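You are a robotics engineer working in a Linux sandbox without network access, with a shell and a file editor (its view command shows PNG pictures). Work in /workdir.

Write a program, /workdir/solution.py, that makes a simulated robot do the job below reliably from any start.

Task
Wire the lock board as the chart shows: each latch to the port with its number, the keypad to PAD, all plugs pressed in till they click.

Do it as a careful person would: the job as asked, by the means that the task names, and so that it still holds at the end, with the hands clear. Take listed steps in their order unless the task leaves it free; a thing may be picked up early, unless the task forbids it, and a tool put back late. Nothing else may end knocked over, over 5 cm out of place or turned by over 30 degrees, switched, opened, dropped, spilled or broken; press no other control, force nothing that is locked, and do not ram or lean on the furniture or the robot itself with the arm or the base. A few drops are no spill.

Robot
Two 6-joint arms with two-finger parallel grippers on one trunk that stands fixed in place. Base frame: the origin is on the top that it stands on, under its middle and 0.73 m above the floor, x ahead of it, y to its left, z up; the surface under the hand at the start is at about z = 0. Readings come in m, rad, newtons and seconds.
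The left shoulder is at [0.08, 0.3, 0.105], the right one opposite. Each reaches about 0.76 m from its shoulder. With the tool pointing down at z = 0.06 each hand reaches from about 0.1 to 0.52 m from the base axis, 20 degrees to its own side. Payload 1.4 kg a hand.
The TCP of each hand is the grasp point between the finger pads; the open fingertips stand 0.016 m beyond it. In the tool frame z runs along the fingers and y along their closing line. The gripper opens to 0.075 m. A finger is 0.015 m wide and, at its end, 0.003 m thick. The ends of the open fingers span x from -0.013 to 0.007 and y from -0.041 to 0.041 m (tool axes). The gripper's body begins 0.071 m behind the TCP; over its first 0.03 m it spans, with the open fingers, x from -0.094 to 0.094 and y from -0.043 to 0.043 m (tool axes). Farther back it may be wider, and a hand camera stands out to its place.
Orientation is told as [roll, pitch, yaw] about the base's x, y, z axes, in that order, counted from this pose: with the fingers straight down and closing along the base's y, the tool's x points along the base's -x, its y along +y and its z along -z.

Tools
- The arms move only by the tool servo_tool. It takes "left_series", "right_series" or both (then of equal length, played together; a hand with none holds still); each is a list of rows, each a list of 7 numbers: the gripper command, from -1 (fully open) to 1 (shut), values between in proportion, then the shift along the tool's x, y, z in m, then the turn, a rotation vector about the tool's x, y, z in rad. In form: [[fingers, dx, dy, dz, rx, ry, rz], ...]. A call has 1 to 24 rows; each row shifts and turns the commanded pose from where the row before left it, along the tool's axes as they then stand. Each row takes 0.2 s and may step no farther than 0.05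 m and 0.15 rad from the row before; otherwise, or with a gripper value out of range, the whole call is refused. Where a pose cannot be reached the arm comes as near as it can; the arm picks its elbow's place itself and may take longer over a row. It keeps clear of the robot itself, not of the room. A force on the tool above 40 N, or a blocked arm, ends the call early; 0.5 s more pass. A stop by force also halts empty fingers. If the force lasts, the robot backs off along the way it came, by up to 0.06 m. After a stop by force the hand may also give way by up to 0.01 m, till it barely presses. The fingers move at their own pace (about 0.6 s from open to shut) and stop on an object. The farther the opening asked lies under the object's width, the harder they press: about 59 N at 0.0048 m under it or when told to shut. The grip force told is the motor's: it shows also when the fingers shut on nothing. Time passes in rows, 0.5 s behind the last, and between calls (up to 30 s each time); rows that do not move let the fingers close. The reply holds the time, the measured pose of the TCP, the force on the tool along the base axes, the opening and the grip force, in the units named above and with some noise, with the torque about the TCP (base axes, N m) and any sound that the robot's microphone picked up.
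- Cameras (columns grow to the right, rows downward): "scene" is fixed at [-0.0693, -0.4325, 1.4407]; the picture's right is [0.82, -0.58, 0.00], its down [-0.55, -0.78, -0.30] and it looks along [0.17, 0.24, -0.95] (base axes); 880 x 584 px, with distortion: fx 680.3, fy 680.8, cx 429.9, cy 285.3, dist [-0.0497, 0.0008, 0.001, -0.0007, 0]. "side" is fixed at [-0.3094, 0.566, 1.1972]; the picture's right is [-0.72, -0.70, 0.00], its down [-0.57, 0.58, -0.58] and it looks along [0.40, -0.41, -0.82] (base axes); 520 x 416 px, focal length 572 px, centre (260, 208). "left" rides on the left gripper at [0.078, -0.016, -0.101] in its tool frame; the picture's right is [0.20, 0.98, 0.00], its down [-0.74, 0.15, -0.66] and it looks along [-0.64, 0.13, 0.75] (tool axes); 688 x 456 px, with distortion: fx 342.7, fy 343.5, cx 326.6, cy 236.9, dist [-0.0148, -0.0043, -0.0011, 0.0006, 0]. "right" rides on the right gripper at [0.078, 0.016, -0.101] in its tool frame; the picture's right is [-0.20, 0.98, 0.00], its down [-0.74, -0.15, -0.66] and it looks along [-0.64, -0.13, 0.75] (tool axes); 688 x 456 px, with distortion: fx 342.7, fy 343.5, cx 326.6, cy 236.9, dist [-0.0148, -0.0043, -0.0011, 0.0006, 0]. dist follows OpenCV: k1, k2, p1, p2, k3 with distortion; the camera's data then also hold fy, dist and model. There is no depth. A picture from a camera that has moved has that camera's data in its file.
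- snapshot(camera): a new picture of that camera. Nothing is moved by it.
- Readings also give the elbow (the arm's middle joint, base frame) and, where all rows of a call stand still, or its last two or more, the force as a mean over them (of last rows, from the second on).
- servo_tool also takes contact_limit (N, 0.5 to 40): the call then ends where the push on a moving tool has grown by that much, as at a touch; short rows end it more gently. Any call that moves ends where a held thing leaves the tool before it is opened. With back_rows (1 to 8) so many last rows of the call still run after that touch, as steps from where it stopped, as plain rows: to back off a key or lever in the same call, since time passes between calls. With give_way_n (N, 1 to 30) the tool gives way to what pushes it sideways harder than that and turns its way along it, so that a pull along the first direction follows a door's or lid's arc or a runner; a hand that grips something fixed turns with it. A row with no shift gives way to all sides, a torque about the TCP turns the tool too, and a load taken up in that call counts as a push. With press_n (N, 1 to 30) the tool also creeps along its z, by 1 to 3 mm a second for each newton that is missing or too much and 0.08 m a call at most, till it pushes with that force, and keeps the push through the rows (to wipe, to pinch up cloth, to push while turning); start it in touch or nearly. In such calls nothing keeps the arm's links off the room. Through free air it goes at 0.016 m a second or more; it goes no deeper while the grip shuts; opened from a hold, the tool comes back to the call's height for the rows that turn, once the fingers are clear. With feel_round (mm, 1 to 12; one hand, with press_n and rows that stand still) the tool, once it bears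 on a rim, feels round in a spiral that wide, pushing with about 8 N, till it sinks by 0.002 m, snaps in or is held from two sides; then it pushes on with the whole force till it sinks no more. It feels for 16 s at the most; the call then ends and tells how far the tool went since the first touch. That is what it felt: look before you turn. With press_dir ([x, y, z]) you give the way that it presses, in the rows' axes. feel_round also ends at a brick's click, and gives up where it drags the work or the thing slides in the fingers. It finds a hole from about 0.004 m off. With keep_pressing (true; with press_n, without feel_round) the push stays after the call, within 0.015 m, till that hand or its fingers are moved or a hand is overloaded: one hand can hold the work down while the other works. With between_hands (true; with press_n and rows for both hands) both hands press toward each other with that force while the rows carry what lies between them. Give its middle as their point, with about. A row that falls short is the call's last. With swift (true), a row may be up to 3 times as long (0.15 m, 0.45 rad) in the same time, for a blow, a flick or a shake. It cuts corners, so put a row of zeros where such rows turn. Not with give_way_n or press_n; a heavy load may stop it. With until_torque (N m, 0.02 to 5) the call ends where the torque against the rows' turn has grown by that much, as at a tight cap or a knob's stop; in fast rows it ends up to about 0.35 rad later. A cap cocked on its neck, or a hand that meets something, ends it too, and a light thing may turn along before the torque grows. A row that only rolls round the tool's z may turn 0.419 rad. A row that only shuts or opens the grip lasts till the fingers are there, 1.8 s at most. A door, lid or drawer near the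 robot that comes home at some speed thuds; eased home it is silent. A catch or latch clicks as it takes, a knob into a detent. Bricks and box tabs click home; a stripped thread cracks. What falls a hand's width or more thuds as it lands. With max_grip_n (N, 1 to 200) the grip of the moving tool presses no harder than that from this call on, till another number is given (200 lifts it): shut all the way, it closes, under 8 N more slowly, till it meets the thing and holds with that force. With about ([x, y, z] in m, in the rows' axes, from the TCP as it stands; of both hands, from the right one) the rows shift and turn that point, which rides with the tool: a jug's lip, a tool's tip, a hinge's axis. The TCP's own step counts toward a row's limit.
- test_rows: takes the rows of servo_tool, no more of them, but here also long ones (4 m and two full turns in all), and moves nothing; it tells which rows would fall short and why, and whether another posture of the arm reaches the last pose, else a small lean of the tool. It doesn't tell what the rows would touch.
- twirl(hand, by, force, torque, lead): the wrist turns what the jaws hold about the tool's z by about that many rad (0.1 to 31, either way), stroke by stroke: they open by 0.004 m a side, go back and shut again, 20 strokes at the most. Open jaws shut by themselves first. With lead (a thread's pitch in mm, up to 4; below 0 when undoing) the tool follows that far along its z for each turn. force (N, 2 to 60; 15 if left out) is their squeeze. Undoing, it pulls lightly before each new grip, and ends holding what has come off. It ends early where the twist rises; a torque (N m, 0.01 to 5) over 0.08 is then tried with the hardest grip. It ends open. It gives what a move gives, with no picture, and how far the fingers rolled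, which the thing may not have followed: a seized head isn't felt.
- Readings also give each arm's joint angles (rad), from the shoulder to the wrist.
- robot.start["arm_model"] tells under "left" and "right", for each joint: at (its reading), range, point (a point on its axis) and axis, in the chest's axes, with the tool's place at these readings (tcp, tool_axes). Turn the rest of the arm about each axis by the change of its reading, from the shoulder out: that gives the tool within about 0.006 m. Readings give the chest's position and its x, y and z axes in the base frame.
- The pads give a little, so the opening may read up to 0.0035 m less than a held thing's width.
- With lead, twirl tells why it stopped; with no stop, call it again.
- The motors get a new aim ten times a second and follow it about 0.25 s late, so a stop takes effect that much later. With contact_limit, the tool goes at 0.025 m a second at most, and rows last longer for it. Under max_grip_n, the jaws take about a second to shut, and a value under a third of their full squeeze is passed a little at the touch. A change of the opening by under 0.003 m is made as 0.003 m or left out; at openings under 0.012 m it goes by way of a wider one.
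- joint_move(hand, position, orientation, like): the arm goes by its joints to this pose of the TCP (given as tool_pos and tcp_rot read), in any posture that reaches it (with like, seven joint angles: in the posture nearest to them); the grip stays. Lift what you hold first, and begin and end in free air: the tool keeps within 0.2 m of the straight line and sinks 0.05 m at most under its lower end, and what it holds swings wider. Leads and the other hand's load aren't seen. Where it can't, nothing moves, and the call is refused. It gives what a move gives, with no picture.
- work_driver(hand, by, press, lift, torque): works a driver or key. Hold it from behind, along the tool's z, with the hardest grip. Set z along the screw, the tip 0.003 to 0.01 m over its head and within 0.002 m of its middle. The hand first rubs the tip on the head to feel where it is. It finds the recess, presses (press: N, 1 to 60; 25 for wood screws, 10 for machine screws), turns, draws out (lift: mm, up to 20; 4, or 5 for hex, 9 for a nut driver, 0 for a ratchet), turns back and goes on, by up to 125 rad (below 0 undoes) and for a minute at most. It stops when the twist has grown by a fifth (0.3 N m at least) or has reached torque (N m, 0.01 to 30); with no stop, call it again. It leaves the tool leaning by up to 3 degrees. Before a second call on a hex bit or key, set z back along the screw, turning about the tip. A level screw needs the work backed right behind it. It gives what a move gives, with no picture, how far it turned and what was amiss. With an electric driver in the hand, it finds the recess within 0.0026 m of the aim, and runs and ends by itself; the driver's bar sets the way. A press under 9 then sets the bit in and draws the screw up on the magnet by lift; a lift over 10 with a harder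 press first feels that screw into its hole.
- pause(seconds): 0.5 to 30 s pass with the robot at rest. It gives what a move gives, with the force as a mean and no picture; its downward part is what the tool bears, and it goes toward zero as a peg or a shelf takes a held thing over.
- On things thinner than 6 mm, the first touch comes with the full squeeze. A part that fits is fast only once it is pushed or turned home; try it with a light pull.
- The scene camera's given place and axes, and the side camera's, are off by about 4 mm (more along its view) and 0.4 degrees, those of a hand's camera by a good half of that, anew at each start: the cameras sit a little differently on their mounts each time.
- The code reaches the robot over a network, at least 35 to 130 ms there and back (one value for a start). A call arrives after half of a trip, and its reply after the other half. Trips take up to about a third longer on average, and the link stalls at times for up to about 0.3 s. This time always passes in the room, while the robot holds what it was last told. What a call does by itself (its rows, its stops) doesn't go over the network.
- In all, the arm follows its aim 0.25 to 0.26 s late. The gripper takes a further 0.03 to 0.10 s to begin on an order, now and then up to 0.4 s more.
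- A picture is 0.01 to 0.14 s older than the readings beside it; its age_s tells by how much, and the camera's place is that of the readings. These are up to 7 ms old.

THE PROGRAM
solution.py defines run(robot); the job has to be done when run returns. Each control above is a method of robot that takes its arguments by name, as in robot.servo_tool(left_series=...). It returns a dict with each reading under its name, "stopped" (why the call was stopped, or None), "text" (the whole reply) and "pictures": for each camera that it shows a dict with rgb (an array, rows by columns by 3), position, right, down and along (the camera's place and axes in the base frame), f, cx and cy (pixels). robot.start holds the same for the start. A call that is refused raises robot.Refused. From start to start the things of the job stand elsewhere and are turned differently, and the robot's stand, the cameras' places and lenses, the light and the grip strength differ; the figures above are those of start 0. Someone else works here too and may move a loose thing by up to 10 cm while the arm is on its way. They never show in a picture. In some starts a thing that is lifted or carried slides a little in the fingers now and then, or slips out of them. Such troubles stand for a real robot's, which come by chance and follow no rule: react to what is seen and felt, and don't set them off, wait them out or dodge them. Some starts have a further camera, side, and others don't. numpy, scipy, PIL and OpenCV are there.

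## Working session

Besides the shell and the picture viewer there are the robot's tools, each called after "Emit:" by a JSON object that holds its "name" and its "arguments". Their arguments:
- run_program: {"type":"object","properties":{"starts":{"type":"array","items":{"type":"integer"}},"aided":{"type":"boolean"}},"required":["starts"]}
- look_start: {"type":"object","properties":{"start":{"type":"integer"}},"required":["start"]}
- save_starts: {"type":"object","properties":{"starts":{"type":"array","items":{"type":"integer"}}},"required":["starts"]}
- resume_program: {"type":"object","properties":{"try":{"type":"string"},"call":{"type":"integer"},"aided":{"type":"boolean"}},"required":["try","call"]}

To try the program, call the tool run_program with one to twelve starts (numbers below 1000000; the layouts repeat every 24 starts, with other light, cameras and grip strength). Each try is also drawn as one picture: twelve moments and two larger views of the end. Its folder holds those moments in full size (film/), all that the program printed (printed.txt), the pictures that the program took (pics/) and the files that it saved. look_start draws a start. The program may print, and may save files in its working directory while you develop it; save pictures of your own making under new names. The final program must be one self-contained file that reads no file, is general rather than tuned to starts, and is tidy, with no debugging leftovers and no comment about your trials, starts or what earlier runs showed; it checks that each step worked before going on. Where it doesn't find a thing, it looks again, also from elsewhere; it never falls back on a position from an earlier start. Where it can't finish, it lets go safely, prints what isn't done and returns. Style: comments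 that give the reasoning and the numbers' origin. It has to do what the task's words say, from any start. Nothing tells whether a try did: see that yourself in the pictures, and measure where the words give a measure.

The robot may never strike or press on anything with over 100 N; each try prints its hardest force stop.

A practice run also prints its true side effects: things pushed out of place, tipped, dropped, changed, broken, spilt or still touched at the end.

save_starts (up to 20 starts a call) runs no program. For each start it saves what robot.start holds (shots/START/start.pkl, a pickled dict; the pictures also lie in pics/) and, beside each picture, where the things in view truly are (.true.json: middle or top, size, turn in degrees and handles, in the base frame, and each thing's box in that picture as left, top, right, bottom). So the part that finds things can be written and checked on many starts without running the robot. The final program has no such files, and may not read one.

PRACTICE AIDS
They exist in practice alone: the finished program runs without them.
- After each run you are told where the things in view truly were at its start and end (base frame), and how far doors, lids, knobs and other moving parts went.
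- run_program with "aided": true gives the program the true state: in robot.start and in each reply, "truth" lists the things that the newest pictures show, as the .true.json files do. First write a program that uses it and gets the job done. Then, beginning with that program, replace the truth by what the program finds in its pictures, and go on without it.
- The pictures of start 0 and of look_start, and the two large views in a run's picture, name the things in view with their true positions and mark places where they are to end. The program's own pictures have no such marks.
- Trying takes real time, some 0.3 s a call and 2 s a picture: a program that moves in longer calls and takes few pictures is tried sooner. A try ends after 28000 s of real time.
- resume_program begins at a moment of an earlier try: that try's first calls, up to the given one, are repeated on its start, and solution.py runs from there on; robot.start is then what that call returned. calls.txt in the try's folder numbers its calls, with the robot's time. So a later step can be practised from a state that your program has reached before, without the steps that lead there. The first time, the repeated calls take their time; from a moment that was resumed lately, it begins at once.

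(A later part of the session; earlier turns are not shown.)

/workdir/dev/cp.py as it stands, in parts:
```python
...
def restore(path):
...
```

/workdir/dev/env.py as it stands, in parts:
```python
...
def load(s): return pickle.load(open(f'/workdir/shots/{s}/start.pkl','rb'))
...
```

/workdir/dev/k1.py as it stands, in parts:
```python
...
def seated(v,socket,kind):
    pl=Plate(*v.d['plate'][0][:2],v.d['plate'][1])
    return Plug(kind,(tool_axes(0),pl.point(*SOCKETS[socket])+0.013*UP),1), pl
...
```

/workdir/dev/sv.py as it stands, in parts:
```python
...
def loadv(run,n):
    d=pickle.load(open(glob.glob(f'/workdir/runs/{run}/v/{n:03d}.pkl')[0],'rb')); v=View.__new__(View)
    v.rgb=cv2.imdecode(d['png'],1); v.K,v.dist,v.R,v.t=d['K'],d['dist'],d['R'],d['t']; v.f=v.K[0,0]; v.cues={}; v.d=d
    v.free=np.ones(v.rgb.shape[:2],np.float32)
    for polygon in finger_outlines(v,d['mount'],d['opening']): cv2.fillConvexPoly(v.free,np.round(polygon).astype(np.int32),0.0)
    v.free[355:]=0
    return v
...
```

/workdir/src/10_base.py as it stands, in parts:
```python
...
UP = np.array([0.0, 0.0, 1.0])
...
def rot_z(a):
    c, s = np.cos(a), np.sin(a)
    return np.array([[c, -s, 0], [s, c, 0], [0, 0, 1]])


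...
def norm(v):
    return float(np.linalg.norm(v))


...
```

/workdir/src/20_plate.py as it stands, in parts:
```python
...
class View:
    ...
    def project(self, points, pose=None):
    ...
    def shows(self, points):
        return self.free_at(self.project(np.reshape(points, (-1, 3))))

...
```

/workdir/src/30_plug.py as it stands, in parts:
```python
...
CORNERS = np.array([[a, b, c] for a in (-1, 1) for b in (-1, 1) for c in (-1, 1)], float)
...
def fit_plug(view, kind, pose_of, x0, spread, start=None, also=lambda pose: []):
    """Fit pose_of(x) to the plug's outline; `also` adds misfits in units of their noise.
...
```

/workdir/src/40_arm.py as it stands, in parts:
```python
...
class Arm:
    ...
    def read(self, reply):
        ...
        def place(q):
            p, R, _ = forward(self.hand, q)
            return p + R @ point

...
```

```bash
cd /workdir; cat dev/dbg.py; cat dev/raised.py; cat dev/x_rise.py; cat dev/cp.py; cat dev/sv.py; cat dev/ed.py; cat dev/mk.py
```

```text
import pickle, time, traceback, os, functools
np.set_printoptions(precision=1, suppress=True, linewidth=220)
D = np.degrees
G = dict(calls=0, t=0.0, n=0, job=None, w0=time.time(), view=None, truth=None)

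def log(*a):
    with open("log.txt", "a") as f:
        print(f"[{G['calls']:4d} {G['t']:6.1f} w{time.time() - G['w0']:4.0f}]", *a, file=f)

class Proxy:
    def __init__(self, robot):
        self._r = robot; self.start = robot.start; self.Refused = robot.Refused
    def __getattr__(self, name):
        def call(**kw):
            r = getattr(self._r, name)(**kw)
            G['calls'] += 1; G['t'] = r.get("time_s", G['t'])
            if r.get("heard") or r.get("stopped"): log("   !!", name, "heard", r.get("heard"), "stopped", r.get("stopped"))
            if "out of reach" in r.get("text", ""): log("   !! short", [l for l in r["text"].splitlines() if "out of reach" in l][0][-130:])
            if name == "snapshot": G['truth'] = r.get("truth")
            return r
        return call

def loc(p): return G['job'].room.plate.local(p) + [0, 0, 18]
def hs(h): return f"(x{h.place[0]*1000:.1f} y{h.place[1]*1000:.1f} z{h.place[2]*1000:.1f} a{D(h.angle):.0f}{'' if h.across else ' n'})"
def ps(p): return f"{p.kind[0]}{loc(p.place)} hd{D(np.arctan2(p.nose[1], p.nose[0])):.0f} tl{D(np.arccos(-p.nose[2])):.0f} y{abs(p.axes[2,1]):.1f} q{p.quality:.2f}"
def pos(pose): return f"{loc(pose[0])} f{D(facing_of(pose[1])):.0f} t{D(np.arcsin(pose[1][:, 2] @ heading(facing_of(pose[1])))):.0f} r{D(np.arcsin(pose[1][2, 1])):.0f}"
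def near_truth(arm, p):
    out = []
    for t in G['truth'] or []:
        if t["name"].endswith("plug"):
            c = np.array(t["centre"]) + arm.error[8:11]
            if norm(c - p) < 0.025: out.append(f"TRUE{loc(c)} hd{t['yaw'] - 90:.0f} tl{t['tilt']}")
    return " ".join(out)

def wrap_method(cls, name, before=None, after=None):
    old = getattr(cls, name)
    @functools.wraps(old)
    def new(self, *a, **k):
        if before: before(self, *a, **k)
        r = old(self, *a, **k)
        if after: after(self, r, *a, **k)
        return r
    setattr(cls, name, new)

def save_view(arm, view):
    G['n'] += 1; G['view'] = view
    os.makedirs("v", exist_ok=True)
    pickle.dump(dict(png=cv2.imencode(".png", view.rgb)[1], K=view.K, dist=view.dist, R=view.R, t=view.t, hand=arm.hand, mount=arm.mount,
                     opening=arm.opening, truth=G['truth'], error=arm.error.copy(), q=arm.q, command=arm.command, plate=(G['job'].room.plate.origin, G['job'].room.plate.yaw), pose=arm.pose), open(f"v/{G['n']:03d}.pkl", "wb"))

_sp = Arm.sight_plate
def sight(self, view, plate):
    p0 = self.at(GRIP); n = _sp(self, view, plate); save_view(self, view)
    log(f"  v{G['n']} {self.hand} {pos(self.pose)} marks {n} d{(self.at(GRIP) - p0) * 1000}", f"TIP {loc(self.at(G['tip']))}" if G.get('tip') is not None else "")
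    return n
Arm.sight_plate = sight

_fh = fit_held
def fit_held(view, guess, *a):
    q, h = _fh(view, guess, *a); arm = G['job'].active
    log(f"    held {hs(h)} q{q:.2f} guess {hs(guess)} span {arm.span*1000:.1f} tip {loc(arm.at(h.tip))} mid {loc(arm.at(h.place))}", near_truth(arm, arm.at(h.place)))
    return q, h

_pi = plugs_in
def plugs_in(*a, **k):
    t = time.process_time(); r = _pi(*a, **k)
    log(f"    plugs ({time.process_time() - t:.1f}s)", "; ".join(ps(p) for p in r)[:400]); return r

def checkpoint(job, *a):
    job.pending = list(a) if isinstance(a[0], Planner) else None
    if job.pending: a[0].known = {}
    robot = job.robot
    job.robot = None
    for arm in job.arms.values(): arm.robot = None; arm.open_view.rgb = arm.open_view.rgb[:1, :1]; arm.reply = {k: v for k, v in arm.reply.items() if k != "pictures"}
    def plain(o):
        if isinstance(o, (Job, Arm, Room, Plate, Plug, Planner, Held, View)): return ("OBJ", type(o).__name__, id(o), plain(o.__dict__))
        if isinstance(o, dict): return {k: plain(v) for k, v in o.items()}
        if isinstance(o, list): return [plain(v) for v in o]
        return o
    pickle.dump((plain(job), G['calls'], G['n']), open(f"cp{G['calls']:04d}.pkl", "wb"))
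    job.robot = robot
    for arm in job.arms.values(): arm.robot = robot
    log("  cp", "source", loc(a[0].source)) if job.pending else log("=== CONNECT", *a)

def restore(path, robot):
    data, G['calls'], G['n'] = pickle.load(open(path, "rb")); made = {}
    def live(o):
        if isinstance(o, tuple) and len(o) == 4 and isinstance(o[0], str) and o[0] == "OBJ":
            if o[2] not in made:
                cls = globals()[o[1]]; made[o[2]] = cls.__new__(cls); made[o[2]].__dict__.update({'ground': 0.0} if cls is Plug else {}, **live(o[3]))
            return made[o[2]]
        if isinstance(o, dict): return {k: live(v) for k, v in o.items()}
        if isinstance(o, list): return [live(v) for v in o]
        return o
    job = live(data); job.robot = robot
    for arm in job.arms.values(): arm.robot = robot
    return job

wrap_method(Job, "connect", before=checkpoint)
wrap_method(Job, "seat", before=checkpoint)
wrap_method(Job, "prepare", after=lambda s, r: log("plate", s.room.plate.origin * 1000, D(s.room.plate.yaw), "chart", s.room.chart, "spots", len(s.spots), "mounts", [a.mount[1] * 1000 for a in s.arms.values()]))
wrap_method(Job, "best_of", after=lambda s, r, plugs, *a: log(f"  best of {len(plugs)}: {r[0]:.1f}", *((ps(r[2].plug), r[1].arm.hand, pos(r[2].pose(r[2].plug))) if r[1] else ())))
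wrap_method(Job, "track", after=lambda s, r, *a: log("    track", ps(r), near_truth(s.active, r.place)))
wrap_method(Job, "turn", before=lambda s, arm, t, h: log(f"  TURN {hs(t.held)} -> {D(t.angle):.0f} at {loc(t.spot)} way {t.way} tilts {D(np.array(t.tilts))}"))
wrap_method(Job, "insert", before=lambda s, arm, socket, held, facing, *a: log(f"  INSERT {socket} {hs(held)} facing {D(facing):.0f}"))
wrap_method(Job, "recover", before=lambda s: log("  RECOVER", traceback.format_exc().strip().splitlines()[-1] if "Setback" in traceback.format_exc().strip().splitlines()[-1] else traceback.format_exc()))
wrap_method(Planner, "grasp", after=lambda s, r, plug, *a, **k: k.get("near") is not None and log(f"    grasp {r[0]:.1f}", *((pos(r[1].pose(plug)), hs(r[1].held), r[1].opening) if r[1] else ())))
def bear_log(arm, r, poses, point, force, *a):
    log("      bear", force, "aim", loc(poses[-1][0] + poses[-1][1] @ point), "got", loc(arm.at(point)), "F", np.array(arm.reply[arm.hand + "_ft_force"]), "rot", D(rot_vector(arm.pose[1] @ poses[-1][1].T)))
wrap_method(Arm, "bear", after=bear_log)
wrap_method(Arm, "land", before=lambda s, q, d, point: G.update(tip=point), after=lambda s, r, q, d, point: log("      land", loc(s.at(point)), "F", np.array(s.reply[s.hand + "_ft_force"])))
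wrap_method(Job, "enter", after=lambda s, r, *a: G.update(tip=None))
wrap_method(Job, "lay_out", before=lambda s, *a: log("  LAYOUT", *a))
wrap_method(Job, "laying", after=lambda s, r, *a: log("  LAYING", loc(r[0]) if r else None))
wrap_method(Arm, "settle", after=lambda s, r, pose, point, *a: log("      settled off", (s.at(point) - pose[0] - pose[1] @ point) * 1000))
wrap_method(Job, "follow_cord", after=lambda s, r, *a: log("  END", ps(r) if r else None))
wrap_method(Room, "hanging", after=lambda s, r, arm, place, *a: log("    hang", loc(place), r is not None))
_tc = trace_cord
def trace_cord(*a):
    r = _tc(*a); log("    trace", *[f"{loc(a[3][k].place)} {r[1][k]:.2f};" for k in np.argsort(r[1])[:3]], f"last {loc(r[0][-1])} zmax {r[0][:, 2].max() * 1000:.0f}"); return r
_cg = Job.check_grip
def check_grip(arm):
    if not 0.0132 < arm.span < 0.0156: log("    bad grip", arm.opening, arm.span)
    _cg(arm)
Job.check_grip = staticmethod(check_grip)
wrap_method(Job, "gauged", after=lambda s, r, arm, held: log("    GAUGED", hs(r), "tip", loc(arm.at(r.tip))))
_route = Room.route
def route(self, arm, goal, height):
    j, g = _route(self, arm, goal, height)
    if g < 0.008: log(f"    route gap {g*1000:.0f}")
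    return j, g
Room.route = route

_fp = search_plate
def search_plate(*a):
    r = _fp(*a); log(f"  plate score {r[0]:.2f}", r[1].origin * 1000, D(r[1].yaw)); return r
_st = stands
def stands(view, plug):
    x, q = fit_plug(view, plug.kind, lambda x: (plug.axes @ rot_z(x[0]), plug.place + x[1] * UP), np.zeros(2), [0.3, 0.012])
    r = _st(view, plug); log(f"    stands {r} {loc(plug.place)} dz {x[1] * 1000:.1f} q{q:.2f}"); return r

class Enough(BaseException): pass
SETBACKS = 16
PRESET = {}

def run(robot):
    robot = Proxy(robot); G['w0'] = time.time()
    try:
        if RESUME:
            paths = ['/workdir/runs/' + p for p in RESUME.split(',')]
            miss = lambda p: sum(norm(a.q - robot.start[h + "_joint angles"]) for h, a in restore(p, robot).arms.items())
            job = G['job'] = restore(min(paths, key=miss), robot)
            job.__dict__.setdefault("spares", list(job.room.loose))
            for k in job.tries: job.tries[k] = PRESET.get(k, job.tries[k])
        else:
            job = G['job'] = Job(robot)
        if LIMIT:
            count = [0]
            def stop(*a):
                count[0] += 1
                if count[0] > LIMIT: checkpoint(job, "stop"); raise Enough
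            wrap_method(Job, "connect", before=stop)
        bad = [0]
        def many(*a):
            bad[0] += 1
            if bad[0] > SETBACKS: log("  RECOVER (last)", traceback.format_exc().strip().splitlines()[-1]); raise Enough
        wrap_method(Job, "recover", before=many)
        wrap_method(Job, "lay_out", before=lambda *a: bad.__setitem__(0, bad[0] + 0.5))
        if not RESUME: job.prepare()
        elif getattr(job, "pending", None):
            job.attempt(job.seat, *job.pending)
        job.work()
    except Enough:
        pass
    except Exception:
        log(traceback.format_exc()); print(traceback.format_exc()[-150:])
    log("END seated", list(job.room.seated)); print("seated", len(job.room.seated), "t", G['t'], "wall", round(time.time() - G['w0']))
import sys,glob,re
from cp import *
run=sys.argv[1]
cps=sorted(glob.glob(f'/workdir/runs/{run}/cp*.pkl'))
job=restore(run+'/'+cps[-1].split('/')[-1])
log=open(f'/workdir/runs/{run}/log.txt').read()
call={int(m[2]):int(m[1]) for m in re.finditer(r'\[ *(\d+) [^\]]*\] +v(\d+) .*marks (\d+)',log) if int(m[3])>=5}
for sock in sys.argv[2:]:
    plug=job.room.seated[sock]; out=[]
    for n in call:
        v=loadv(run,n)
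        if norm(v.t-plug.place)<0.3 and v.shows(plug.place+0.015*CORNERS).all() and (plug.place-v.t)[2]/norm(plug.place-v.t)>-0.85:
            x,q=fit_plug(v,plug.kind,lambda x:(plug.axes@rot_z(x[0]),plug.place+x[1]*UP),np.zeros(2),[0.3,0.012])
            if q>0.6: out.append(f"{call[n]}:{x[1]*1000:.1f}")
    print(sock,' '.join(out))
def measure(job, arm, plug, tag):
    view = arm.picture(); _sp(arm, view, job.room.plate)
    x, q = fit_plug(view, plug.kind, lambda x: (plug.axes @ rot_z(x[0]), plug.place + x[1] * UP), np.zeros(2), [0.3, 0.012])
    tr = [(t["centre"][2], t["foot_top_z"], t["tilt"]) for t in G['truth'] or [] if t["name"].endswith("plug") and norm(np.array(t["centre"]) + arm.error[8:11] - plug.place) < 0.025]
    z = loc(arm.at(GRIP))[2]
    log("X", tag, f"grip z {z:.2f} dz {x[1]*1000:.2f} q{q:.2f}", tr, np.array(arm.reply[arm.hand + "_ft_force"]), arm.heard); arm.heard2 = arm.heard; arm.heard = ""
    return z

def work(job):
    plug = job.room.seated["latch 2"]
    _, planner, grasp = job.best_of([plug], "latch 2"); arm = planner.arm
    grasp, pose = job.approach(planner, grasp); arm.heard = ""
    measure(job, arm, plug, "before")
    arm.move(backed(pose, 0.007), pose, step=0.008); arm.settle(pose, GRIP, 0.002, 1)
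    arm.open_to(0)
    for squeeze in (7, 15, 30, 200): arm.wait(max_grip_n=squeeze)
    z0 = measure(job, arm, plug, "gripped"); pose = arm.pose; q0 = arm.q.copy()
    def force(F):
        arm.ramp([q0 + arm.spring(q0, grasp.held.tip, F * UP)], [3])
    for F in np.arange(2, 20, 1.0):
        force(F); z = measure(job, arm, plug, f"pull {F}")
        if z - z0 > 2.0: break
    force(0); measure(job, arm, plug, "relaxed")
    for F in (3, 6, 9, 12, 15, 18):
        force(-F); measure(job, arm, plug, f"push {F}")
    force(0); measure(job, arm, plug, "relaxed")
    for F in np.arange(6, 22, 0.7):
        force(F); z = measure(job, arm, plug, f"pull {F:.1f}")
        if "pop" in arm.heard2: break
    for F in (0, 3, 6, 9, 11, 13, 15, 17, 19):
        force(-F); measure(job, arm, plug, f"push {F}")
    force(0); measure(job, arm, plug, "relaxed")
    job.release(arm); measure(job, arm, plug, "released")
Job.work = work
from sv import *
def restore(path):
    data, calls, n = pickle.load(open('/workdir/runs/'+path, "rb")); made = {}
    def live(o):
        if isinstance(o, tuple) and len(o) == 4 and isinstance(o[0], str) and o[0] == "OBJ":
            if o[2] not in made:
                cls = globals()[o[1]]; made[o[2]] = cls.__new__(cls); made[o[2]].__dict__.update({'ground': 0.0} if cls is Plug else {}, **live(o[3]))
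            return made[o[2]]
        if isinstance(o, dict): return {k: live(v) for k, v in o.items()}
        if isinstance(o, list): return [live(v) for v in o]
        return o
    return live(data)
def at_view(job, run, n):
    v=loadv(run,n); a=job.arms[v.d['hand']]; a.q=v.d['q']; a.command=v.d['command']; a.error=v.d['error']; a.opening=v.d['opening']; return a,v
# show saved views: sv.py RUN n n n [crop]
from env import *
def loadv(run,n):
    d=pickle.load(open(glob.glob(f'/workdir/runs/{run}/v/{n:03d}.pkl')[0],'rb')); v=View.__new__(View)
    v.rgb=cv2.imdecode(d['png'],1); v.K,v.dist,v.R,v.t=d['K'],d['dist'],d['R'],d['t']; v.f=v.K[0,0]; v.cues={}; v.d=d
    v.free=np.ones(v.rgb.shape[:2],np.float32)
    for polygon in finger_outlines(v,d['mount'],d['opening']): cv2.fillConvexPoly(v.free,np.round(polygon).astype(np.int32),0.0)
    v.free[355:]=0
    return v
def crop(v,k=2.5):
    im=cv2.resize(logshow(v.rgb)[120:310,250:420],None,fx=k,fy=k,interpolation=cv2.INTER_CUBIC); return im
if __name__=='__main__':
    run=sys.argv[1]; c='crop' in sys.argv; ims=[]
    for n in [int(a) for a in sys.argv[2:] if a!='crop']:
        v=loadv(run,n); im=crop(v) if c else v.rgb[:370,:,::-1].copy()
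        cv2.putText(im,str(n),(5,20),0,.7,(0,255,255),2); ims.append(im)
    grid(ims,4 if c else 2)
def sub(path, old, new, count=1):
    p='/workdir/'+path; s=open(p).read()
    assert s.count(old)>=1, (path, old[:60])
    assert count!=1 or s.count(old)==1, ('many', path, old[:60])
    open(p,'w').write(s.replace(old,new))
def between(path, start, end, new):
    p='/workdir/'+path; s=open(p).read()
    i=s.index(start); j=s.index(end,i) if end else len(s)
    open(p,'w').write(s[:i]+new+s[j:])
# usage: mk.py [limit] [checkpoint]   (debug build)    |   mk.py final
import glob,sys
a=sys.argv[1:]
files=sorted(glob.glob('/workdir/src/[0-8]*.py'))
if a and a[0]=='final':
    text="\n\n\n".join(open(f).read().strip("\n") for f in files+['/workdir/src/90_run.py'])+"\n"
else:
    text="\n\n\n".join(open(f).read().strip("\n") for f in files+['/workdir/dev/dbg.py']+a[2:])+"\n"
    text+=f"LIMIT={int(a[0]) if a else 0}\nRESUME={a[1] if len(a)>1 and a[1]!='-' else None!r}\n"
compile(text,'solution.py','exec')
open('/workdir/solution.py','w').write(text)
print(len(text.splitlines()),'lines')
```

```bash
cd /workdir; ls runs | tail -30; ls runs/039_start68 | head -50; cat runs/039_start68/printed.txt | tail -20; tail -60 runs/039_start68/log.txt | cut -c1-220
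```

```text
027_start10
028_start10
029_start0
030_start10
031_start10
032_start10
033_start1
034_start16
034_start3
035_start11
035_start5
036_start24
036_start42
038_start34
038_start36
038_start38
038_start42
039_start49
039_start50
039_start51
039_start52
039_start54
039_start55
039_start56
039_start59
039_start60
039_start64
039_start66
039_start68
040_start59
calls.txt
cp0003.pkl
cp0017.pkl
cp0028.pkl
cp0039.pkl
cp0072.pkl
cp0088.pkl
cp0101.pkl
cp0113.pkl
cp0140.pkl
cp0154.pkl
cp0189.pkl
cp0200.pkl
cp0255.pkl
cp0267.pkl
cp0289.pkl
cp0301.pkl
cp0365.pkl
cp0379.pkl
cp0416.pkl
cp0426.pkl
cp0453.pkl
cp0476.pkl
cp0532.pkl
cp0550.pkl
cp0557.pkl
cp0570.pkl
cp0585.pkl
cp0599.pkl
cp0615.pkl
cp0643.pkl
cp0663.pkl
cp0693.pkl
cp0709.pkl
cp0741.pkl
cp0750.pkl
cp0774.pkl
cp0789.pkl
cp0823.pkl
cp0832.pkl
cp0857.pkl
cp0872.pkl
film
film.png
log.txt
pics
printed.txt
solution.py
v
Setback: the plug sits badly in the fingers
Setback: the plug can't be pushed in as it is held
Setback: the right arm was stopped: stopped in row 4 (right hand): the held thing left the tool; the commanded pose is now the measured one
Setback: the plug can't be pushed in as it is held
Setback: something holds the right hand back
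Setback: the plug is no longer where it was
seated 14 t 1361.2 wall 2820
[ 859 1292.8 w2711]   v236 left [-169.1  192.6  153. ] f-149 t-15 r1 marks 7 d[-0.5  0.5  0. ] 
[ 859 1292.8 w2712]     plugs (0.9s) r[-120.8  230.4    8.9] hd144 tl89 y0.0 q0.86; r[184.  122.8  10.2] hd108 tl93 y0.4 q0.43; r[182.8  81.7   8. ] hd-7 tl89 y0.0 q0.42
[ 862 1301.2 w2718]   v237 left [-149.6  213.1  161.5] f31 t15 r-0 marks 6 d[-1.1 -0.  -0.4] 
[ 862 1301.2 w2718]     plugs (0.3s) r[-121.7  230.1   11.8] hd131 tl75 y1.0 q0.91
[ 862 1301.2 w2719]     trace [-121.7  230.1   11.8] 0.36; last [95.3 41.3 13.9] zmax 78
[ 862 1301.2 w2719]   END r[-121.7  230.1   11.8] hd131 tl75 y1.0 q0.91
[ 862 1301.2 w2720]   best of 1: 9.7 r[-121.7  230.1   11.8] hd131 tl75 y1.0 q0.91 left [-119.6  228.2   20.3] f131 t-0 r-2
[ 864 1307.7 w2724]   v238 left [-118.4  230.5   76.5] f131 t-1 r-2 marks 0 d[0. 0. 0.] 
[ 864 1307.7 w2724]     track r[-121.4  229.8    9. ] hd131 tl70 y0.9 q0.91 
[ 864 1307.7 w2725]     grasp 6.3 [-120.   228.2   17.7] f131 t-5 r-0 (x2.9 y0.0 z8.5 a75) 0.032
[ 866 1309.6 w2727]   v239 left [-121.4  231.2   37. ] f131 t-5 r-0 marks 0 d[0. 0. 0.] 
[ 866 1309.6 w2727]     track r[-122.3  229.6    9.6] hd131 tl73 y1.0 q0.85 
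[ 868 1311.8 w2730]       settled off [ 3.  -1.4  2.6]
[ 872 1316.7 w2739]   v240 left [-121.4  224.2   66.3] f131 t-6 r-1 marks 0 d[0. 0. 0.] 
[ 872 1316.7 w2739]     held (x5.1 y-0.0 z6.9 a80 n) q0.89 guess (x2.9 y0.0 z8.5 a75 n) span 13.9 tip [-138.1  243.5   52.9] mid [-124.3  227.5   58.9] 
[ 872 1316.7 w2739]   cp source [-121.7  230.1   11.8]
[ 872 1316.7 w2739]   TURN (x5.1 y-0.0 z6.9 a80 n) -> 25 at [-84. 132.  18.] way [0. 1. 0.] tilts [-28. -20.]
[ 874 1319.5 w2744]   v241 left [-83.3 108.7  53.2] f91 t-28 r0 marks 8 d[ 0.2  0.3 -0.6] 
[ 874 1319.5 w2744]     held (x5.4 y-0.2 z6.7 a78 n) q0.84 guess (x5.1 y-0.0 z6.9 a80 n) span 13.9 tip [-83.6 127.2  30.7] mid [-83.5 110.3  44.7] 
[ 875 1321.2 w2746]       settled off [ 0.6 -0.6 -0.4]
[ 876 1323.2 w2749]       bear [0. 4. 0.] aim [-84.  137.8  15.5] got [-83.3 142.9  12.5] F [ 0.2 -2.5 -2. ] rot [0.1 0.7 1. ]
[ 878 1324.2 w2751]   v242 left [-82.9 123.1  48.2] f91 t-26 r-1 marks 6 d[-0.3 -0.4 -0.4] 
[ 878 1324.2 w2751]     held (x3.8 y-0.1 z9.9 a58 n) q0.60 guess (x5.3 y-0.2 z10.0 a67 n) span 14.0 tip [-83.7 133.8  18.9] mid [-83.1 122.1  37.6] 
[ 878 1324.2 w2751]     held (x3.7 y-0.1 z10.1 a58 n) q0.60 guess (x5.3 y-0.2 z10.0 a67 n) span 14.0 tip [-83.6 133.6  18.8] mid [-83.1 122.   37.5] 
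[ 881 1327.8 w2755]       settled off [-1.9  1.9 -2.3]
[ 882 1329.2 w2756]       bear [0.  2.5 0. ] aim [-84.  138.7  14.6] got [-83.1 139.9  14.1] F [-0.1 -2.1 -1.8] rot [-0.7  0.3  0.7]
[ 884 1330.2 w2759]   v243 left [-83.1 128.4  59.5] f91 t-23 r-1 marks 12 d[-0.1  0.3 -0.1] 
[ 884 1330.2 w2759]     held (x1.6 y0.0 z12.3 a46 n) q0.87 guess (x2.5 y-0.1 z12.3 a47 n) span 14.0 tip [-83.7 133.4  27.3] mid [-83.2 125.   47.6] 
[ 887 1333.5 w2764]       settled off [-0.   0.6 -1.8]
[ 888 1334.9 w2767]       bear [0.  2.1 0. ] aim [-84.  142.   13.4] got [-82.6 139.9  13.2] F [-1.1 -0.8 -2.3] rot [-1.7  0.1  0.7]
[ 890 1335.9 w2770]   v244 left [-84.8 134.6  62.4] f91 t-21 r-1 marks 11 d[-0.  -0.4  0.3] 
[ 890 1335.9 w2770]     held (x-1.4 y0.1 z15.1 a39 n) q0.85 guess (x-1.0 y0.0 z14.2 a32 n) span 14.0 tip [-85.3 134.9  27.9] mid [-84.8 127.9  48.8] 
[ 891 1337.3 w2772]   INSERT port 5 (x-1.4 y0.1 z15.1 a39 n) facing 180
[ 893 1340.8 w2780]   v245 left [-11.  -29.9  78.1] f-180 t-39 r1 marks 6 d[ 0.1  1.2 -1.8] 
[ 893 1340.8 w2781]     held (x-0.9 y-0.0 z14.5 a38 n) q0.60 guess (x-1.4 y0.1 z15.1 a39 n) span 13.9 tip [ -0.9 -29.1  45.4] mid [ -1.2 -29.6  67.4] 
[ 893 1340.8 w2781]     held (x-0.7 y-0.1 z14.0 a38 n) q0.61 guess (x-1.4 y0.1 z15.1 a39 n) span 13.9 tip [ -1.3 -29.1  45.6] mid [ -1.7 -29.7  67.6] 
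[ 894 1344.2 w2790]       land [  1.2 -33.6  16.5] F [-1.2  0.6  6.8]
[ 895 1344.2 w2791]   v246 left [ -8.7 -34.7  50.2] f-179 t-38 r0 marks 6 d[-0.4 -0.9  0.9] TIP [  0.8 -34.5  17.4]
[ 895 1344.2 w2791]     held (x-0.8 y-0.0 z14.0 a37 n) q0.61 guess (x-0.9 y-0.0 z14.5 a38 n) span 13.9 tip [  0.9 -34.5  17.7] mid [  0.5 -34.6  39.7] 
[ 895 1344.2 w2791]     GAUGED (x-0.8 y-0.1 z13.6 a37 n) tip [  0.6 -34.5  18. ]
[ 896 1347.4 w2800]       land [  0.4 -27.3  15.2] F [-0.6  0.8  7.4]
[ 897 1347.4 w2801]   v247 left [ -8.7 -27.7  47.9] f180 t-37 r0 marks 6 d[-0.4 -0.4  0.2] TIP [  0.  -27.7  15.5]
[ 898 1349.6 w2805]    !! servo_tool heard snap stopped None
[ 898 1349.6 w2805]       bear [ -0.  -0. -18.] aim [  0. -28.   9.] got [ -1.5 -26.7   5.7] F [-4.3  3.  19.9] rot [ 0.7  0.2 -0.2]
[ 904 1356.6 w2817]   v248 left [-193.9  -20.4  159.4] f151 t-29 r1 marks 20 d[-0.3  0.9 -2.5] 
[ 904 1356.6 w2817]     stands True [-165.  -97.   31.] dz -0.1 q0.60
[ 904 1356.6 w2817]     stands True [-82.   0.  31.] dz -0.5 q0.60
[ 904 1356.6 w2817]     stands True [  62. -150.   31.] dz 1.9 q0.74
[ 904 1356.6 w2817]     stands True [ 0. 28. 31.] dz 0.7 q0.30
[ 904 1356.6 w2817]     stands True [ -18. -150.   31.] dz 0.6 q0.55
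[ 904 1356.6 w2818]     stands True [ 42. -28.  31.] dz 0.0 q0.42
[ 904 1356.6 w2818]     stands True [ -98. -150.   31.] dz -0.4 q0.80
[ 904 1356.6 w2818]     stands True [-42. -28.  31.] dz -0.4 q0.57
[ 904 1356.6 w2818]     stands True [ 62. 150.  31.] dz 0.3 q0.68
[ 904 1356.6 w2818]     stands True [42. 28. 31.] dz 0.2 q0.49
[ 904 1356.6 w2818]     stands True [-18. 150.  31.] dz -0.7 q0.78
[ 904 1356.6 w2818]     stands True [-42.  28.  31.] dz -0.4 q0.68
[ 904 1356.6 w2818]     stands True [-98. 150.  31.] dz -0.4 q0.61
[ 904 1356.6 w2818]     stands True [  0. -28.  31.] dz -1.8 q0.34
[ 905 1361.2 w2820] END seated ['keypad', 'PAD', 'latch 2', 'port 2', 'latch 4', 'port 4', 'latch 6', 'port 6', 'latch 1', 'port 1', 'latch 3', 'port 3', 'latch 5', 'port 5']
```

```bash
cd /workdir/dev; cat > rise_data.py <<'E'
import sys,glob,re
from cp import *
out=[]
for run in sys.argv[2:]:
    cps=sorted(glob.glob(f'/workdir/runs/{run}/cp*.pkl'))
    calls=[int(c[-8:-4]) for c in cps]
    log=open(f'/workdir/runs/{run}/log.txt').read()
    views={int(m[2]):(int(m[1]),int(m[3])) for m in re.finditer(r'\[ *(\d+) [^\]]*\] +v(\d+) .*marks (\d+)',log) if int(m[3])>=4}
    jobs={}
    for n,(c,marks) in views.items():
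        k=max([i for i,x in enumerate(calls) if x<=c],default=None)
        if k is None: continue
        if k not in jobs: jobs[k]=restore(run+'/'+cps[k].split('/')[-1])
        job=jobs[k]
        v=loadv(run,n)
        if v.d['opening']<0.05: continue
        for sock,plug in job.room.seated.items():
            ray=plug.place-v.t
            if norm(ray)<0.42 and v.shows(plug.place+0.015*CORNERS).all():
                x,q=fit_plug(v,plug.kind,lambda x:(plug.axes@rot_z(x[0]),plug.place+x[1]*UP),np.zeros(2),[0.3,0.012])
                px=norm(v.project(plug.place[None]+0.001*UP)[0]-v.project(plug.place[None])[0])
                out.append((run,sock,c,n,marks,x[1]*1000,q,px,norm(ray),-ray[2]/norm(ray),x[0]))
pickle.dump(out,open(sys.argv[1],'wb'))
E
(time python3 rise_data.py ra.pkl 039_start49 039_start50 039_start51 039_start52 039_start54 039_start55) 2>&1 | tail -4 & (python3 rise_data.py rb.pkl 039_start56 039_start59 039_start60 039_start64 039_start66 039_start68) 2>&1 | tail -4; wait
```

```text
real	0m14.326s
user	0m12.144s
sys	0m0.931s
```

```bash
cd /workdir/dev; cat > rise_stat.py <<'E'
import pickle,numpy as np,collections
D=pickle.load(open('ra.pkl','rb'))+pickle.load(open('rb.pkl','rb'))
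print(len(D))
by=collections.defaultdict(list)
for r in D: by[r[0],r[1]].append(r)
rows=[]
for k,rs in by.items():
    a=np.array([r[2:] for r in rs],float)
    for i,r in enumerate(a):
        o=np.delete(a,i,0); o=o[(o[:,4]>0.55)&(o[:,5]>0.5)&(np.abs(o[:,0]-r[0])<250)]
        if len(o)>=3 and np.std(o[:,3])<0.8: rows.append([*r,np.median(o[:,3]),k[1].startswith('port')])
R=np.array(rows); e=R[:,3]-R[:,-2]
print(len(R), 'ref pct', np.percentile(R[:,-2],[5,25,50,75,95]))
for q0,q1 in ((0,.3),(.3,.45),(.45,.55),(.55,.65),(.65,.75),(.75,1)):
    s=f"q {q0}-{q1}: "
    for p0,p1 in ((0,.3),(.3,.45),(.45,.6),(.6,.8),(.8,1.1),(1.1,9)):
        m=(R[:,4]>=q0)&(R[:,4]<q1)&(R[:,5]>=p0)&(R[:,5]<p1)
        s+=f" | n{m.sum():4d} "+(f"{np.median(e[m]):5.2f} {np.percentile(np.abs(e[m]),68):4.2f} {np.percentile(np.abs(e[m]),95):4.2f}" if m.sum()>3 else " "*15)
    print(s)
E
python3 rise_stat.py
```

```text
787
339 ref pct [-0.86056439 -0.51952553 -0.35089426 -0.10166533  0.50531171]
q 0-0.3:  | n   2                 | n   0                 | n   1                 | n   1                 | n   1                 | n   0                
q 0.3-0.45:  | n   0                 | n   3                 | n   3                 | n   0                 | n  13  0.11 0.66 1.24 | n   3                
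q 0.45-0.55:  | n   2                 | n   5 -0.41 1.34 1.94 | n   1                 | n   3                 | n  14 -0.07 0.60 1.11 | n   1                
q 0.55-0.65:  | n   2                 | n   3                 | n   3                 | n  11  0.02 0.92 1.80 | n  38  0.11 0.42 0.82 | n   2                
q 0.65-0.75:  | n   3                 | n   6  1.86 2.33 3.36 | n   6  0.23 0.48 0.83 | n  14 -0.17 0.43 0.87 | n  46  0.07 0.27 0.91 | n   9 -0.08 0.49 0.83
q 0.75-1:  | n   6  0.59 2.50 5.89 | n   4  0.15 0.69 0.97 | n   8 -0.05 0.40 0.64 | n  28  0.00 0.38 0.76 | n  85 -0.07 0.32 0.86 | n  12  0.00 0.39 1.03
```

```bash
cd /workdir/dev; cat ins.py; python3 ins.py "PAD|keypad" 039 | cut -c1-260
```

```text
import re,glob,sys
for f in sorted(sum([glob.glob('/workdir/runs/'+a+'*/log.txt') for a in sys.argv[2:]],[])):
    out=[]
    for b in re.split(r'(?m)^(?=.*INSERT)',open(f).read())[1:]:
        b=re.split('=== CONNECT|RECOVER',b)[0]
        m=re.search(r'INSERT (latch \d|port \d|PAD|keypad) \(x(\S+) y\S+ z(\S+) a(-?\d+)( n)?\) facing (\d+)',b)
        if not m or not re.search(sys.argv[1],m[1]): continue
        arm=re.search(r'v\d+ (\w)',b)
        pushes=len(re.findall(r'bear \[ -0. +-0. -18',b)); hard=len(re.findall(r'bear \[ -0. +-0. -26',b))
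        out.append(f"{m[1]} {arm[1] if arm else '?'} f{m[6]} a{m[4]} z{float(m[3]):.0f} L{b.count(' land ')} P{pushes}/{hard} {'ok' if 'snap' in b else 'NO'}")
    print(f[14:-8],' | '.join(out))
039_start49 keypad r f270 a29 z9 L2 P1/0 ok | PAD l f180 a43 z18 L4 P1/0 ok
039_start50 keypad r f270 a35 z14 L3 P1/0 ok | PAD l f180 a25 z16 L3 P1/0 ok
039_start51 PAD l f90 a28 z9 L9 P3/3 NO | PAD l f180 a32 z14 L11 P3/2 NO | keypad r f180 a37 z18 L2 P1/0 ok | keypad l f180 a14 z6 L3 P1/0 ok | PAD l f90 a37 z15 L2 P1/0 ok
039_start52 PAD l f90 a28 z16 L8 P3/3 NO | PAD l f180 a44 z16 L9 P3/1 NO | PAD l f270 a18 z16 L2 P1/0 ok | keypad l f180 a39 z18 L3 P1/0 ok
039_start54 keypad r f270 a43 z17 L2 P1/0 ok | keypad l f180 a13 z8 L3 P1/0 ok | PAD l f180 a34 z18 L8 P3/3 NO | PAD l f270 a-0 z13 L2 P1/0 ok
039_start55 keypad r f270 a30 z15 L2 P1/0 ok | keypad l f180 a15 z7 L3 P1/0 ok | keypad l f90 a17 z9 L2 P1/0 ok | PAD l f180 a30 z17 L3 P1/1 ok
039_start56 keypad r f270 a29 z14 L2 P1/0 ok | keypad l f180 a13 z7 L2 P1/0 ok | PAD l f180 a44 z15 L4 P1/0 ok
039_start59 keypad r f270 a30 z14 L2 P1/0 ok | PAD r f270 a-0 z12 L2 P1/0 ok
039_start60 keypad r f270 a31 z14 L5 P1/0 ok | keypad r f270 a15 z7 L3 P1/0 ok | PAD l f180 a34 z14 L12 P3/3 NO | PAD l f90 a30 z16 L6 P3/3 ok
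039_start64 keypad r f270 a25 z12 L2 P1/0 ok | PAD r f180 a33 z15 L2 P1/1 ok
039_start66 keypad r f270 a35 z16 L3 P1/0 ok | PAD r f180 a28 z26 L8 P3/3 NO | keypad r f270 a15 z9 L2 P1/0 ok | PAD r f270 a41 z17 L2 P1/0 ok
039_start68 keypad r f270 a25 z14 L2 P1/0 ok | PAD r f270 a21 z23 L3 P1/0 ok
```

```bash
cd /workdir; for r in 54 60; do awk '/INSERT PAD/{f=1} f{print} /RECOVER|snap/{if(f)exit}' runs/039_start$r/log.txt | grep -v "held (\| v[0-9]* .*\] $" | cut -c22-200; echo; done
```

```text
 INSERT PAD (x-9.8 y-0.1 z17.7 a34 n) facing 180
     land [-68.8  -0.4  18.6] F [ 0.1 -0.7 11.2]
 v36 left [-86.3  -1.8  54.4] f180 t-30 r-0 marks 19 d[ 0.4 -1.4 -0. ] TIP [-68.4  -1.9  18.7]
   GAUGED (x-9.9 y-0.1 z19.0 a29 n) tip [-67.8  -1.9  18. ]
     land [-81.3  -1.9  16.8] F [-0.5  1.   9.5]
 v37 left [-98.9  -1.4  53.6] f-180 t-29 r0 marks 18 d[0.3 0.5 0.1] TIP [-81.   -1.5  16.9]
     bear [ -0.  -0. -18.] aim [-82.   0.   9.] got [-83.8  -0.4  11.5] F [-4.   0.2 26.5] rot [ 0.3  0.5 -0.2]
     bear [ -0.  -0. -26.] aim [-82.   0.   9.] got [-82.9   0.6  10.5] F [-6.5  0.1 29.8] rot [ 0.3 -0.1  0. ]
     land [-96.2  -1.1  18.2] F [ 0.  -0.2  9.1]
 v39 left [-114.3   -1.2   53.7] f180 t-33 r0 marks 19 d[ 0.2 -0.1  0.5] TIP [-96.   -1.2  18.8]
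   GAUGED (x-10.1 y0.1 z19.4 a34 n) tip [-95.6  -1.1  18. ]
     land [-82.2  -0.1  16.9] F [-0.3 -1.2  9.9]
 v40 left [-101.3   -0.6   52.6] f-180 t-34 r-0 marks 20 d[ 0.1 -0.4  0.3] TIP [-82.1  -0.6  17.2]
     land [-78.8  -0.3  14.3] F [ 1.7 -0.6  5.5]
 v41 left [-98.    0.1  49.7] f-180 t-34 r-0 marks 19 d[ 0.1  0.5 -0. ] TIP [-78.7   0.1  14.3]
     bear [ -0.  -0. -18.] aim [-82.   0.   9.] got [-81.1   0.8   7.3] F [ 0.9  0.6 13.7] rot [ 0.4 -0.7  0. ]
     bear [ -0.  -0. -26.] aim [-82.   0.   9.] got [-84.8   2.6   3.4] F [-5.5  0.6 22.6] rot [0.8 0.3 0.2]
     land [-68.4  -0.5  18.1] F [-0.7 -1.7 10. ]
 v43 left [-86.5  -1.4  53.8] f-180 t-32 r0 marks 20 d[ 0.1 -0.9  0.5] TIP [-68.2  -1.3  18.6]
   GAUGED (x-10.1 y-0.0 z19.2 a33 n) tip [-67.9  -1.2  18. ]
     land [-81.7  -0.7  17.2] F [ 1.5 -1.1 10. ]
 v44 left [-100.5   -0.5   52.9] f180 t-33 r-0 marks 20 d[0. 0. 0.] TIP [-81.7  -0.7  17.2]
     land [-80.6  -0.5  17. ] F [0.3 0.4 9.9]
 v45 left [-99.6  -0.5  52.8] f180 t-33 r0 marks 19 d[-0.2  0.1  0. ] TIP [-80.8  -0.4  17.1]
     bear [ -0.  -0. -18.] aim [-82.   0.   9.] got [-84.3   0.8  11.2] F [-5.8 -0.5 27.8] rot [0.1 0.3 0.1]
     bear [ -0.  -0. -26.] aim [-82.   0.   9.] got [-82.3   1.3  10.1] F [-5.3  0.8 31.1] rot [ 0.3 -0.3  0. ]
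 RECOVER <run_path>.Setback: the plug does not click into PAD

 INSERT PAD (x-2.0 y0.2 z14.4 a34 n) facing 180
     land [-59.3  -1.4  20.9] F [ 1.1 -0.5  6.4]
 v37 left [-68.4  -0.8  57.1] f180 t-33 r-0 marks 19 d[0.9 0.4 0.3] TIP [-58.4  -0.9  21.2]
   GAUGED (x-2.4 y0.4 z18.3 a32 n) tip [-55.8  -0.6  18. ]
     land [-88.9   4.6  15. ] F [-1.7  1.  10.4]
 v38 left [-100.1    3.1   54.7] f180 t-30 r1 marks 18 d[-0.5 -0.1  0.2] TIP [-89.4   4.5  15.2]
     land [-78.5  -5.4  15.2] F [-0.1 -2.5  9.2]
 v39 left [-90.9  -5.5  54.3] f180 t-32 r-2 marks 17 d[-0.3 -0.8 -0.1] TIP [-78.8  -6.2  15.1]
     land [-81.2   2.1  17.7] F [ 0.4 -0.1  7.9]
 v40 left [-92.4   2.1  57.2] f-179 t-32 r1 marks 17 d[0.7 1.2 0.2] TIP [-80.4   3.3  18. ]
     land [-82.4  -3.5  15.2] F [-0.2 -0.3  7.5]
 v41 left [-94.5  -4.2  54.5] f180 t-31 r-1 marks 16 d[-0.6 -1.1 -0.1] TIP [-83.2  -4.7  15.1]
     bear [ -0.  -0. -18.] aim [-82.   0.   9.] got [-85.   -2.6  10.8] F [-3.1  0.3 25.1] rot [-0.3  0.6 -0.7]
     bear [ -0.  -0. -26.] aim [-82.   0.   9.] got [-85.1  -2.2  10.6] F [-8.   1.9 33.1] rot [-0.2  0.3 -0.6]
     land [-90.4  -0.3  21. ] F [ 0.5 -1.   7.4]
 v43 left [-99.4   0.2  57.4] f180 t-32 r0 marks 16 d[0.3 0.6 0.4] TIP [-90.    0.3  21.4]
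   GAUGED (x-2.6 y0.4 z18.6 a32 n) tip [-87.4   0.8  18. ]
     land [-84.3  -4.4  15.1] F [ 1.7 -3.4  7.1]
 v44 left [-96.9  -5.2  54.4] f180 t-32 r-1 marks 18 d[-0.6 -1.1 -0.1] TIP [-85.   -5.6  15. ]
     land [-78.1   1.8  17.5] F [-1.6  1.2  6.8]
 v45 left [-90.4   1.6  56.7] f-180 t-33 r1 marks 17 d[0.5 0.6 0.1] TIP [-77.6   2.4  17.6]
     land [-84.7  -1.5  14.9] F [-0.8 -0.5  8. ]
 v46 left [-96.8  -2.4  54.2] f180 t-32 r-1 marks 16 d[-0.5 -1.  -0.2] TIP [-85.2  -2.6  14.7]
     bear [ -0.  -0. -18.] aim [-82.   0.   9.] got [-87.5  -1.6  10.2] F [-4.1  0.5 27.1] rot [ 0.1  1.1 -0.7]
     bear [ -0.  -0. -26.] aim [-82.   0.   9.] got [-87.4  -0.4   9.9] F [-7.8  0.8 34.5] rot [ 0.1  0.9 -0.7]
     land [-60.5   1.   20.9] F [-2.   1.3  7.1]
 v48 left [-68.9   0.8  56.8] f-180 t-33 r0 marks 18 d[0.8 0.  0.5] TIP [-59.6   1.   21.4]
   GAUGED (x-2.4 y0.4 z18.1 a32 n) tip [-56.6   1.5  18. ]
     land [-87.5  -3.9  15.4] F [-1.1  0.   7.2]
 v49 left [-99.   -3.5  54.5] f179 t-31 r-1 marks 16 d[-0.4  0.1 -0. ] TIP [-88.   -3.8  15.3]
     land [-82.9   0.7  15.3] F [-2.5 -0.4  6.3]
 v50 left [-94.4  -0.1  54.1] f-180 t-32 r0 marks 15 d[-0.1 -0.2 -0.2] TIP [-82.9   0.4  15.1]
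     bear [ -0.  -0. -18.] aim [-82.   0.   9.] got [-85.8   1.2  10.6] F [-2.9 -0.1 25.8] rot [ 0.8  0.5 -0.4]
     bear [ -0.  -0. -26.] aim [-82.   0.   9.] got [-85.2   2.7  10.3] F [-4.   1.3 34.1] rot [ 0.9  0.5 -0.2]
 RECOVER <run_path>.Setback: the plug does not click into PAD
```

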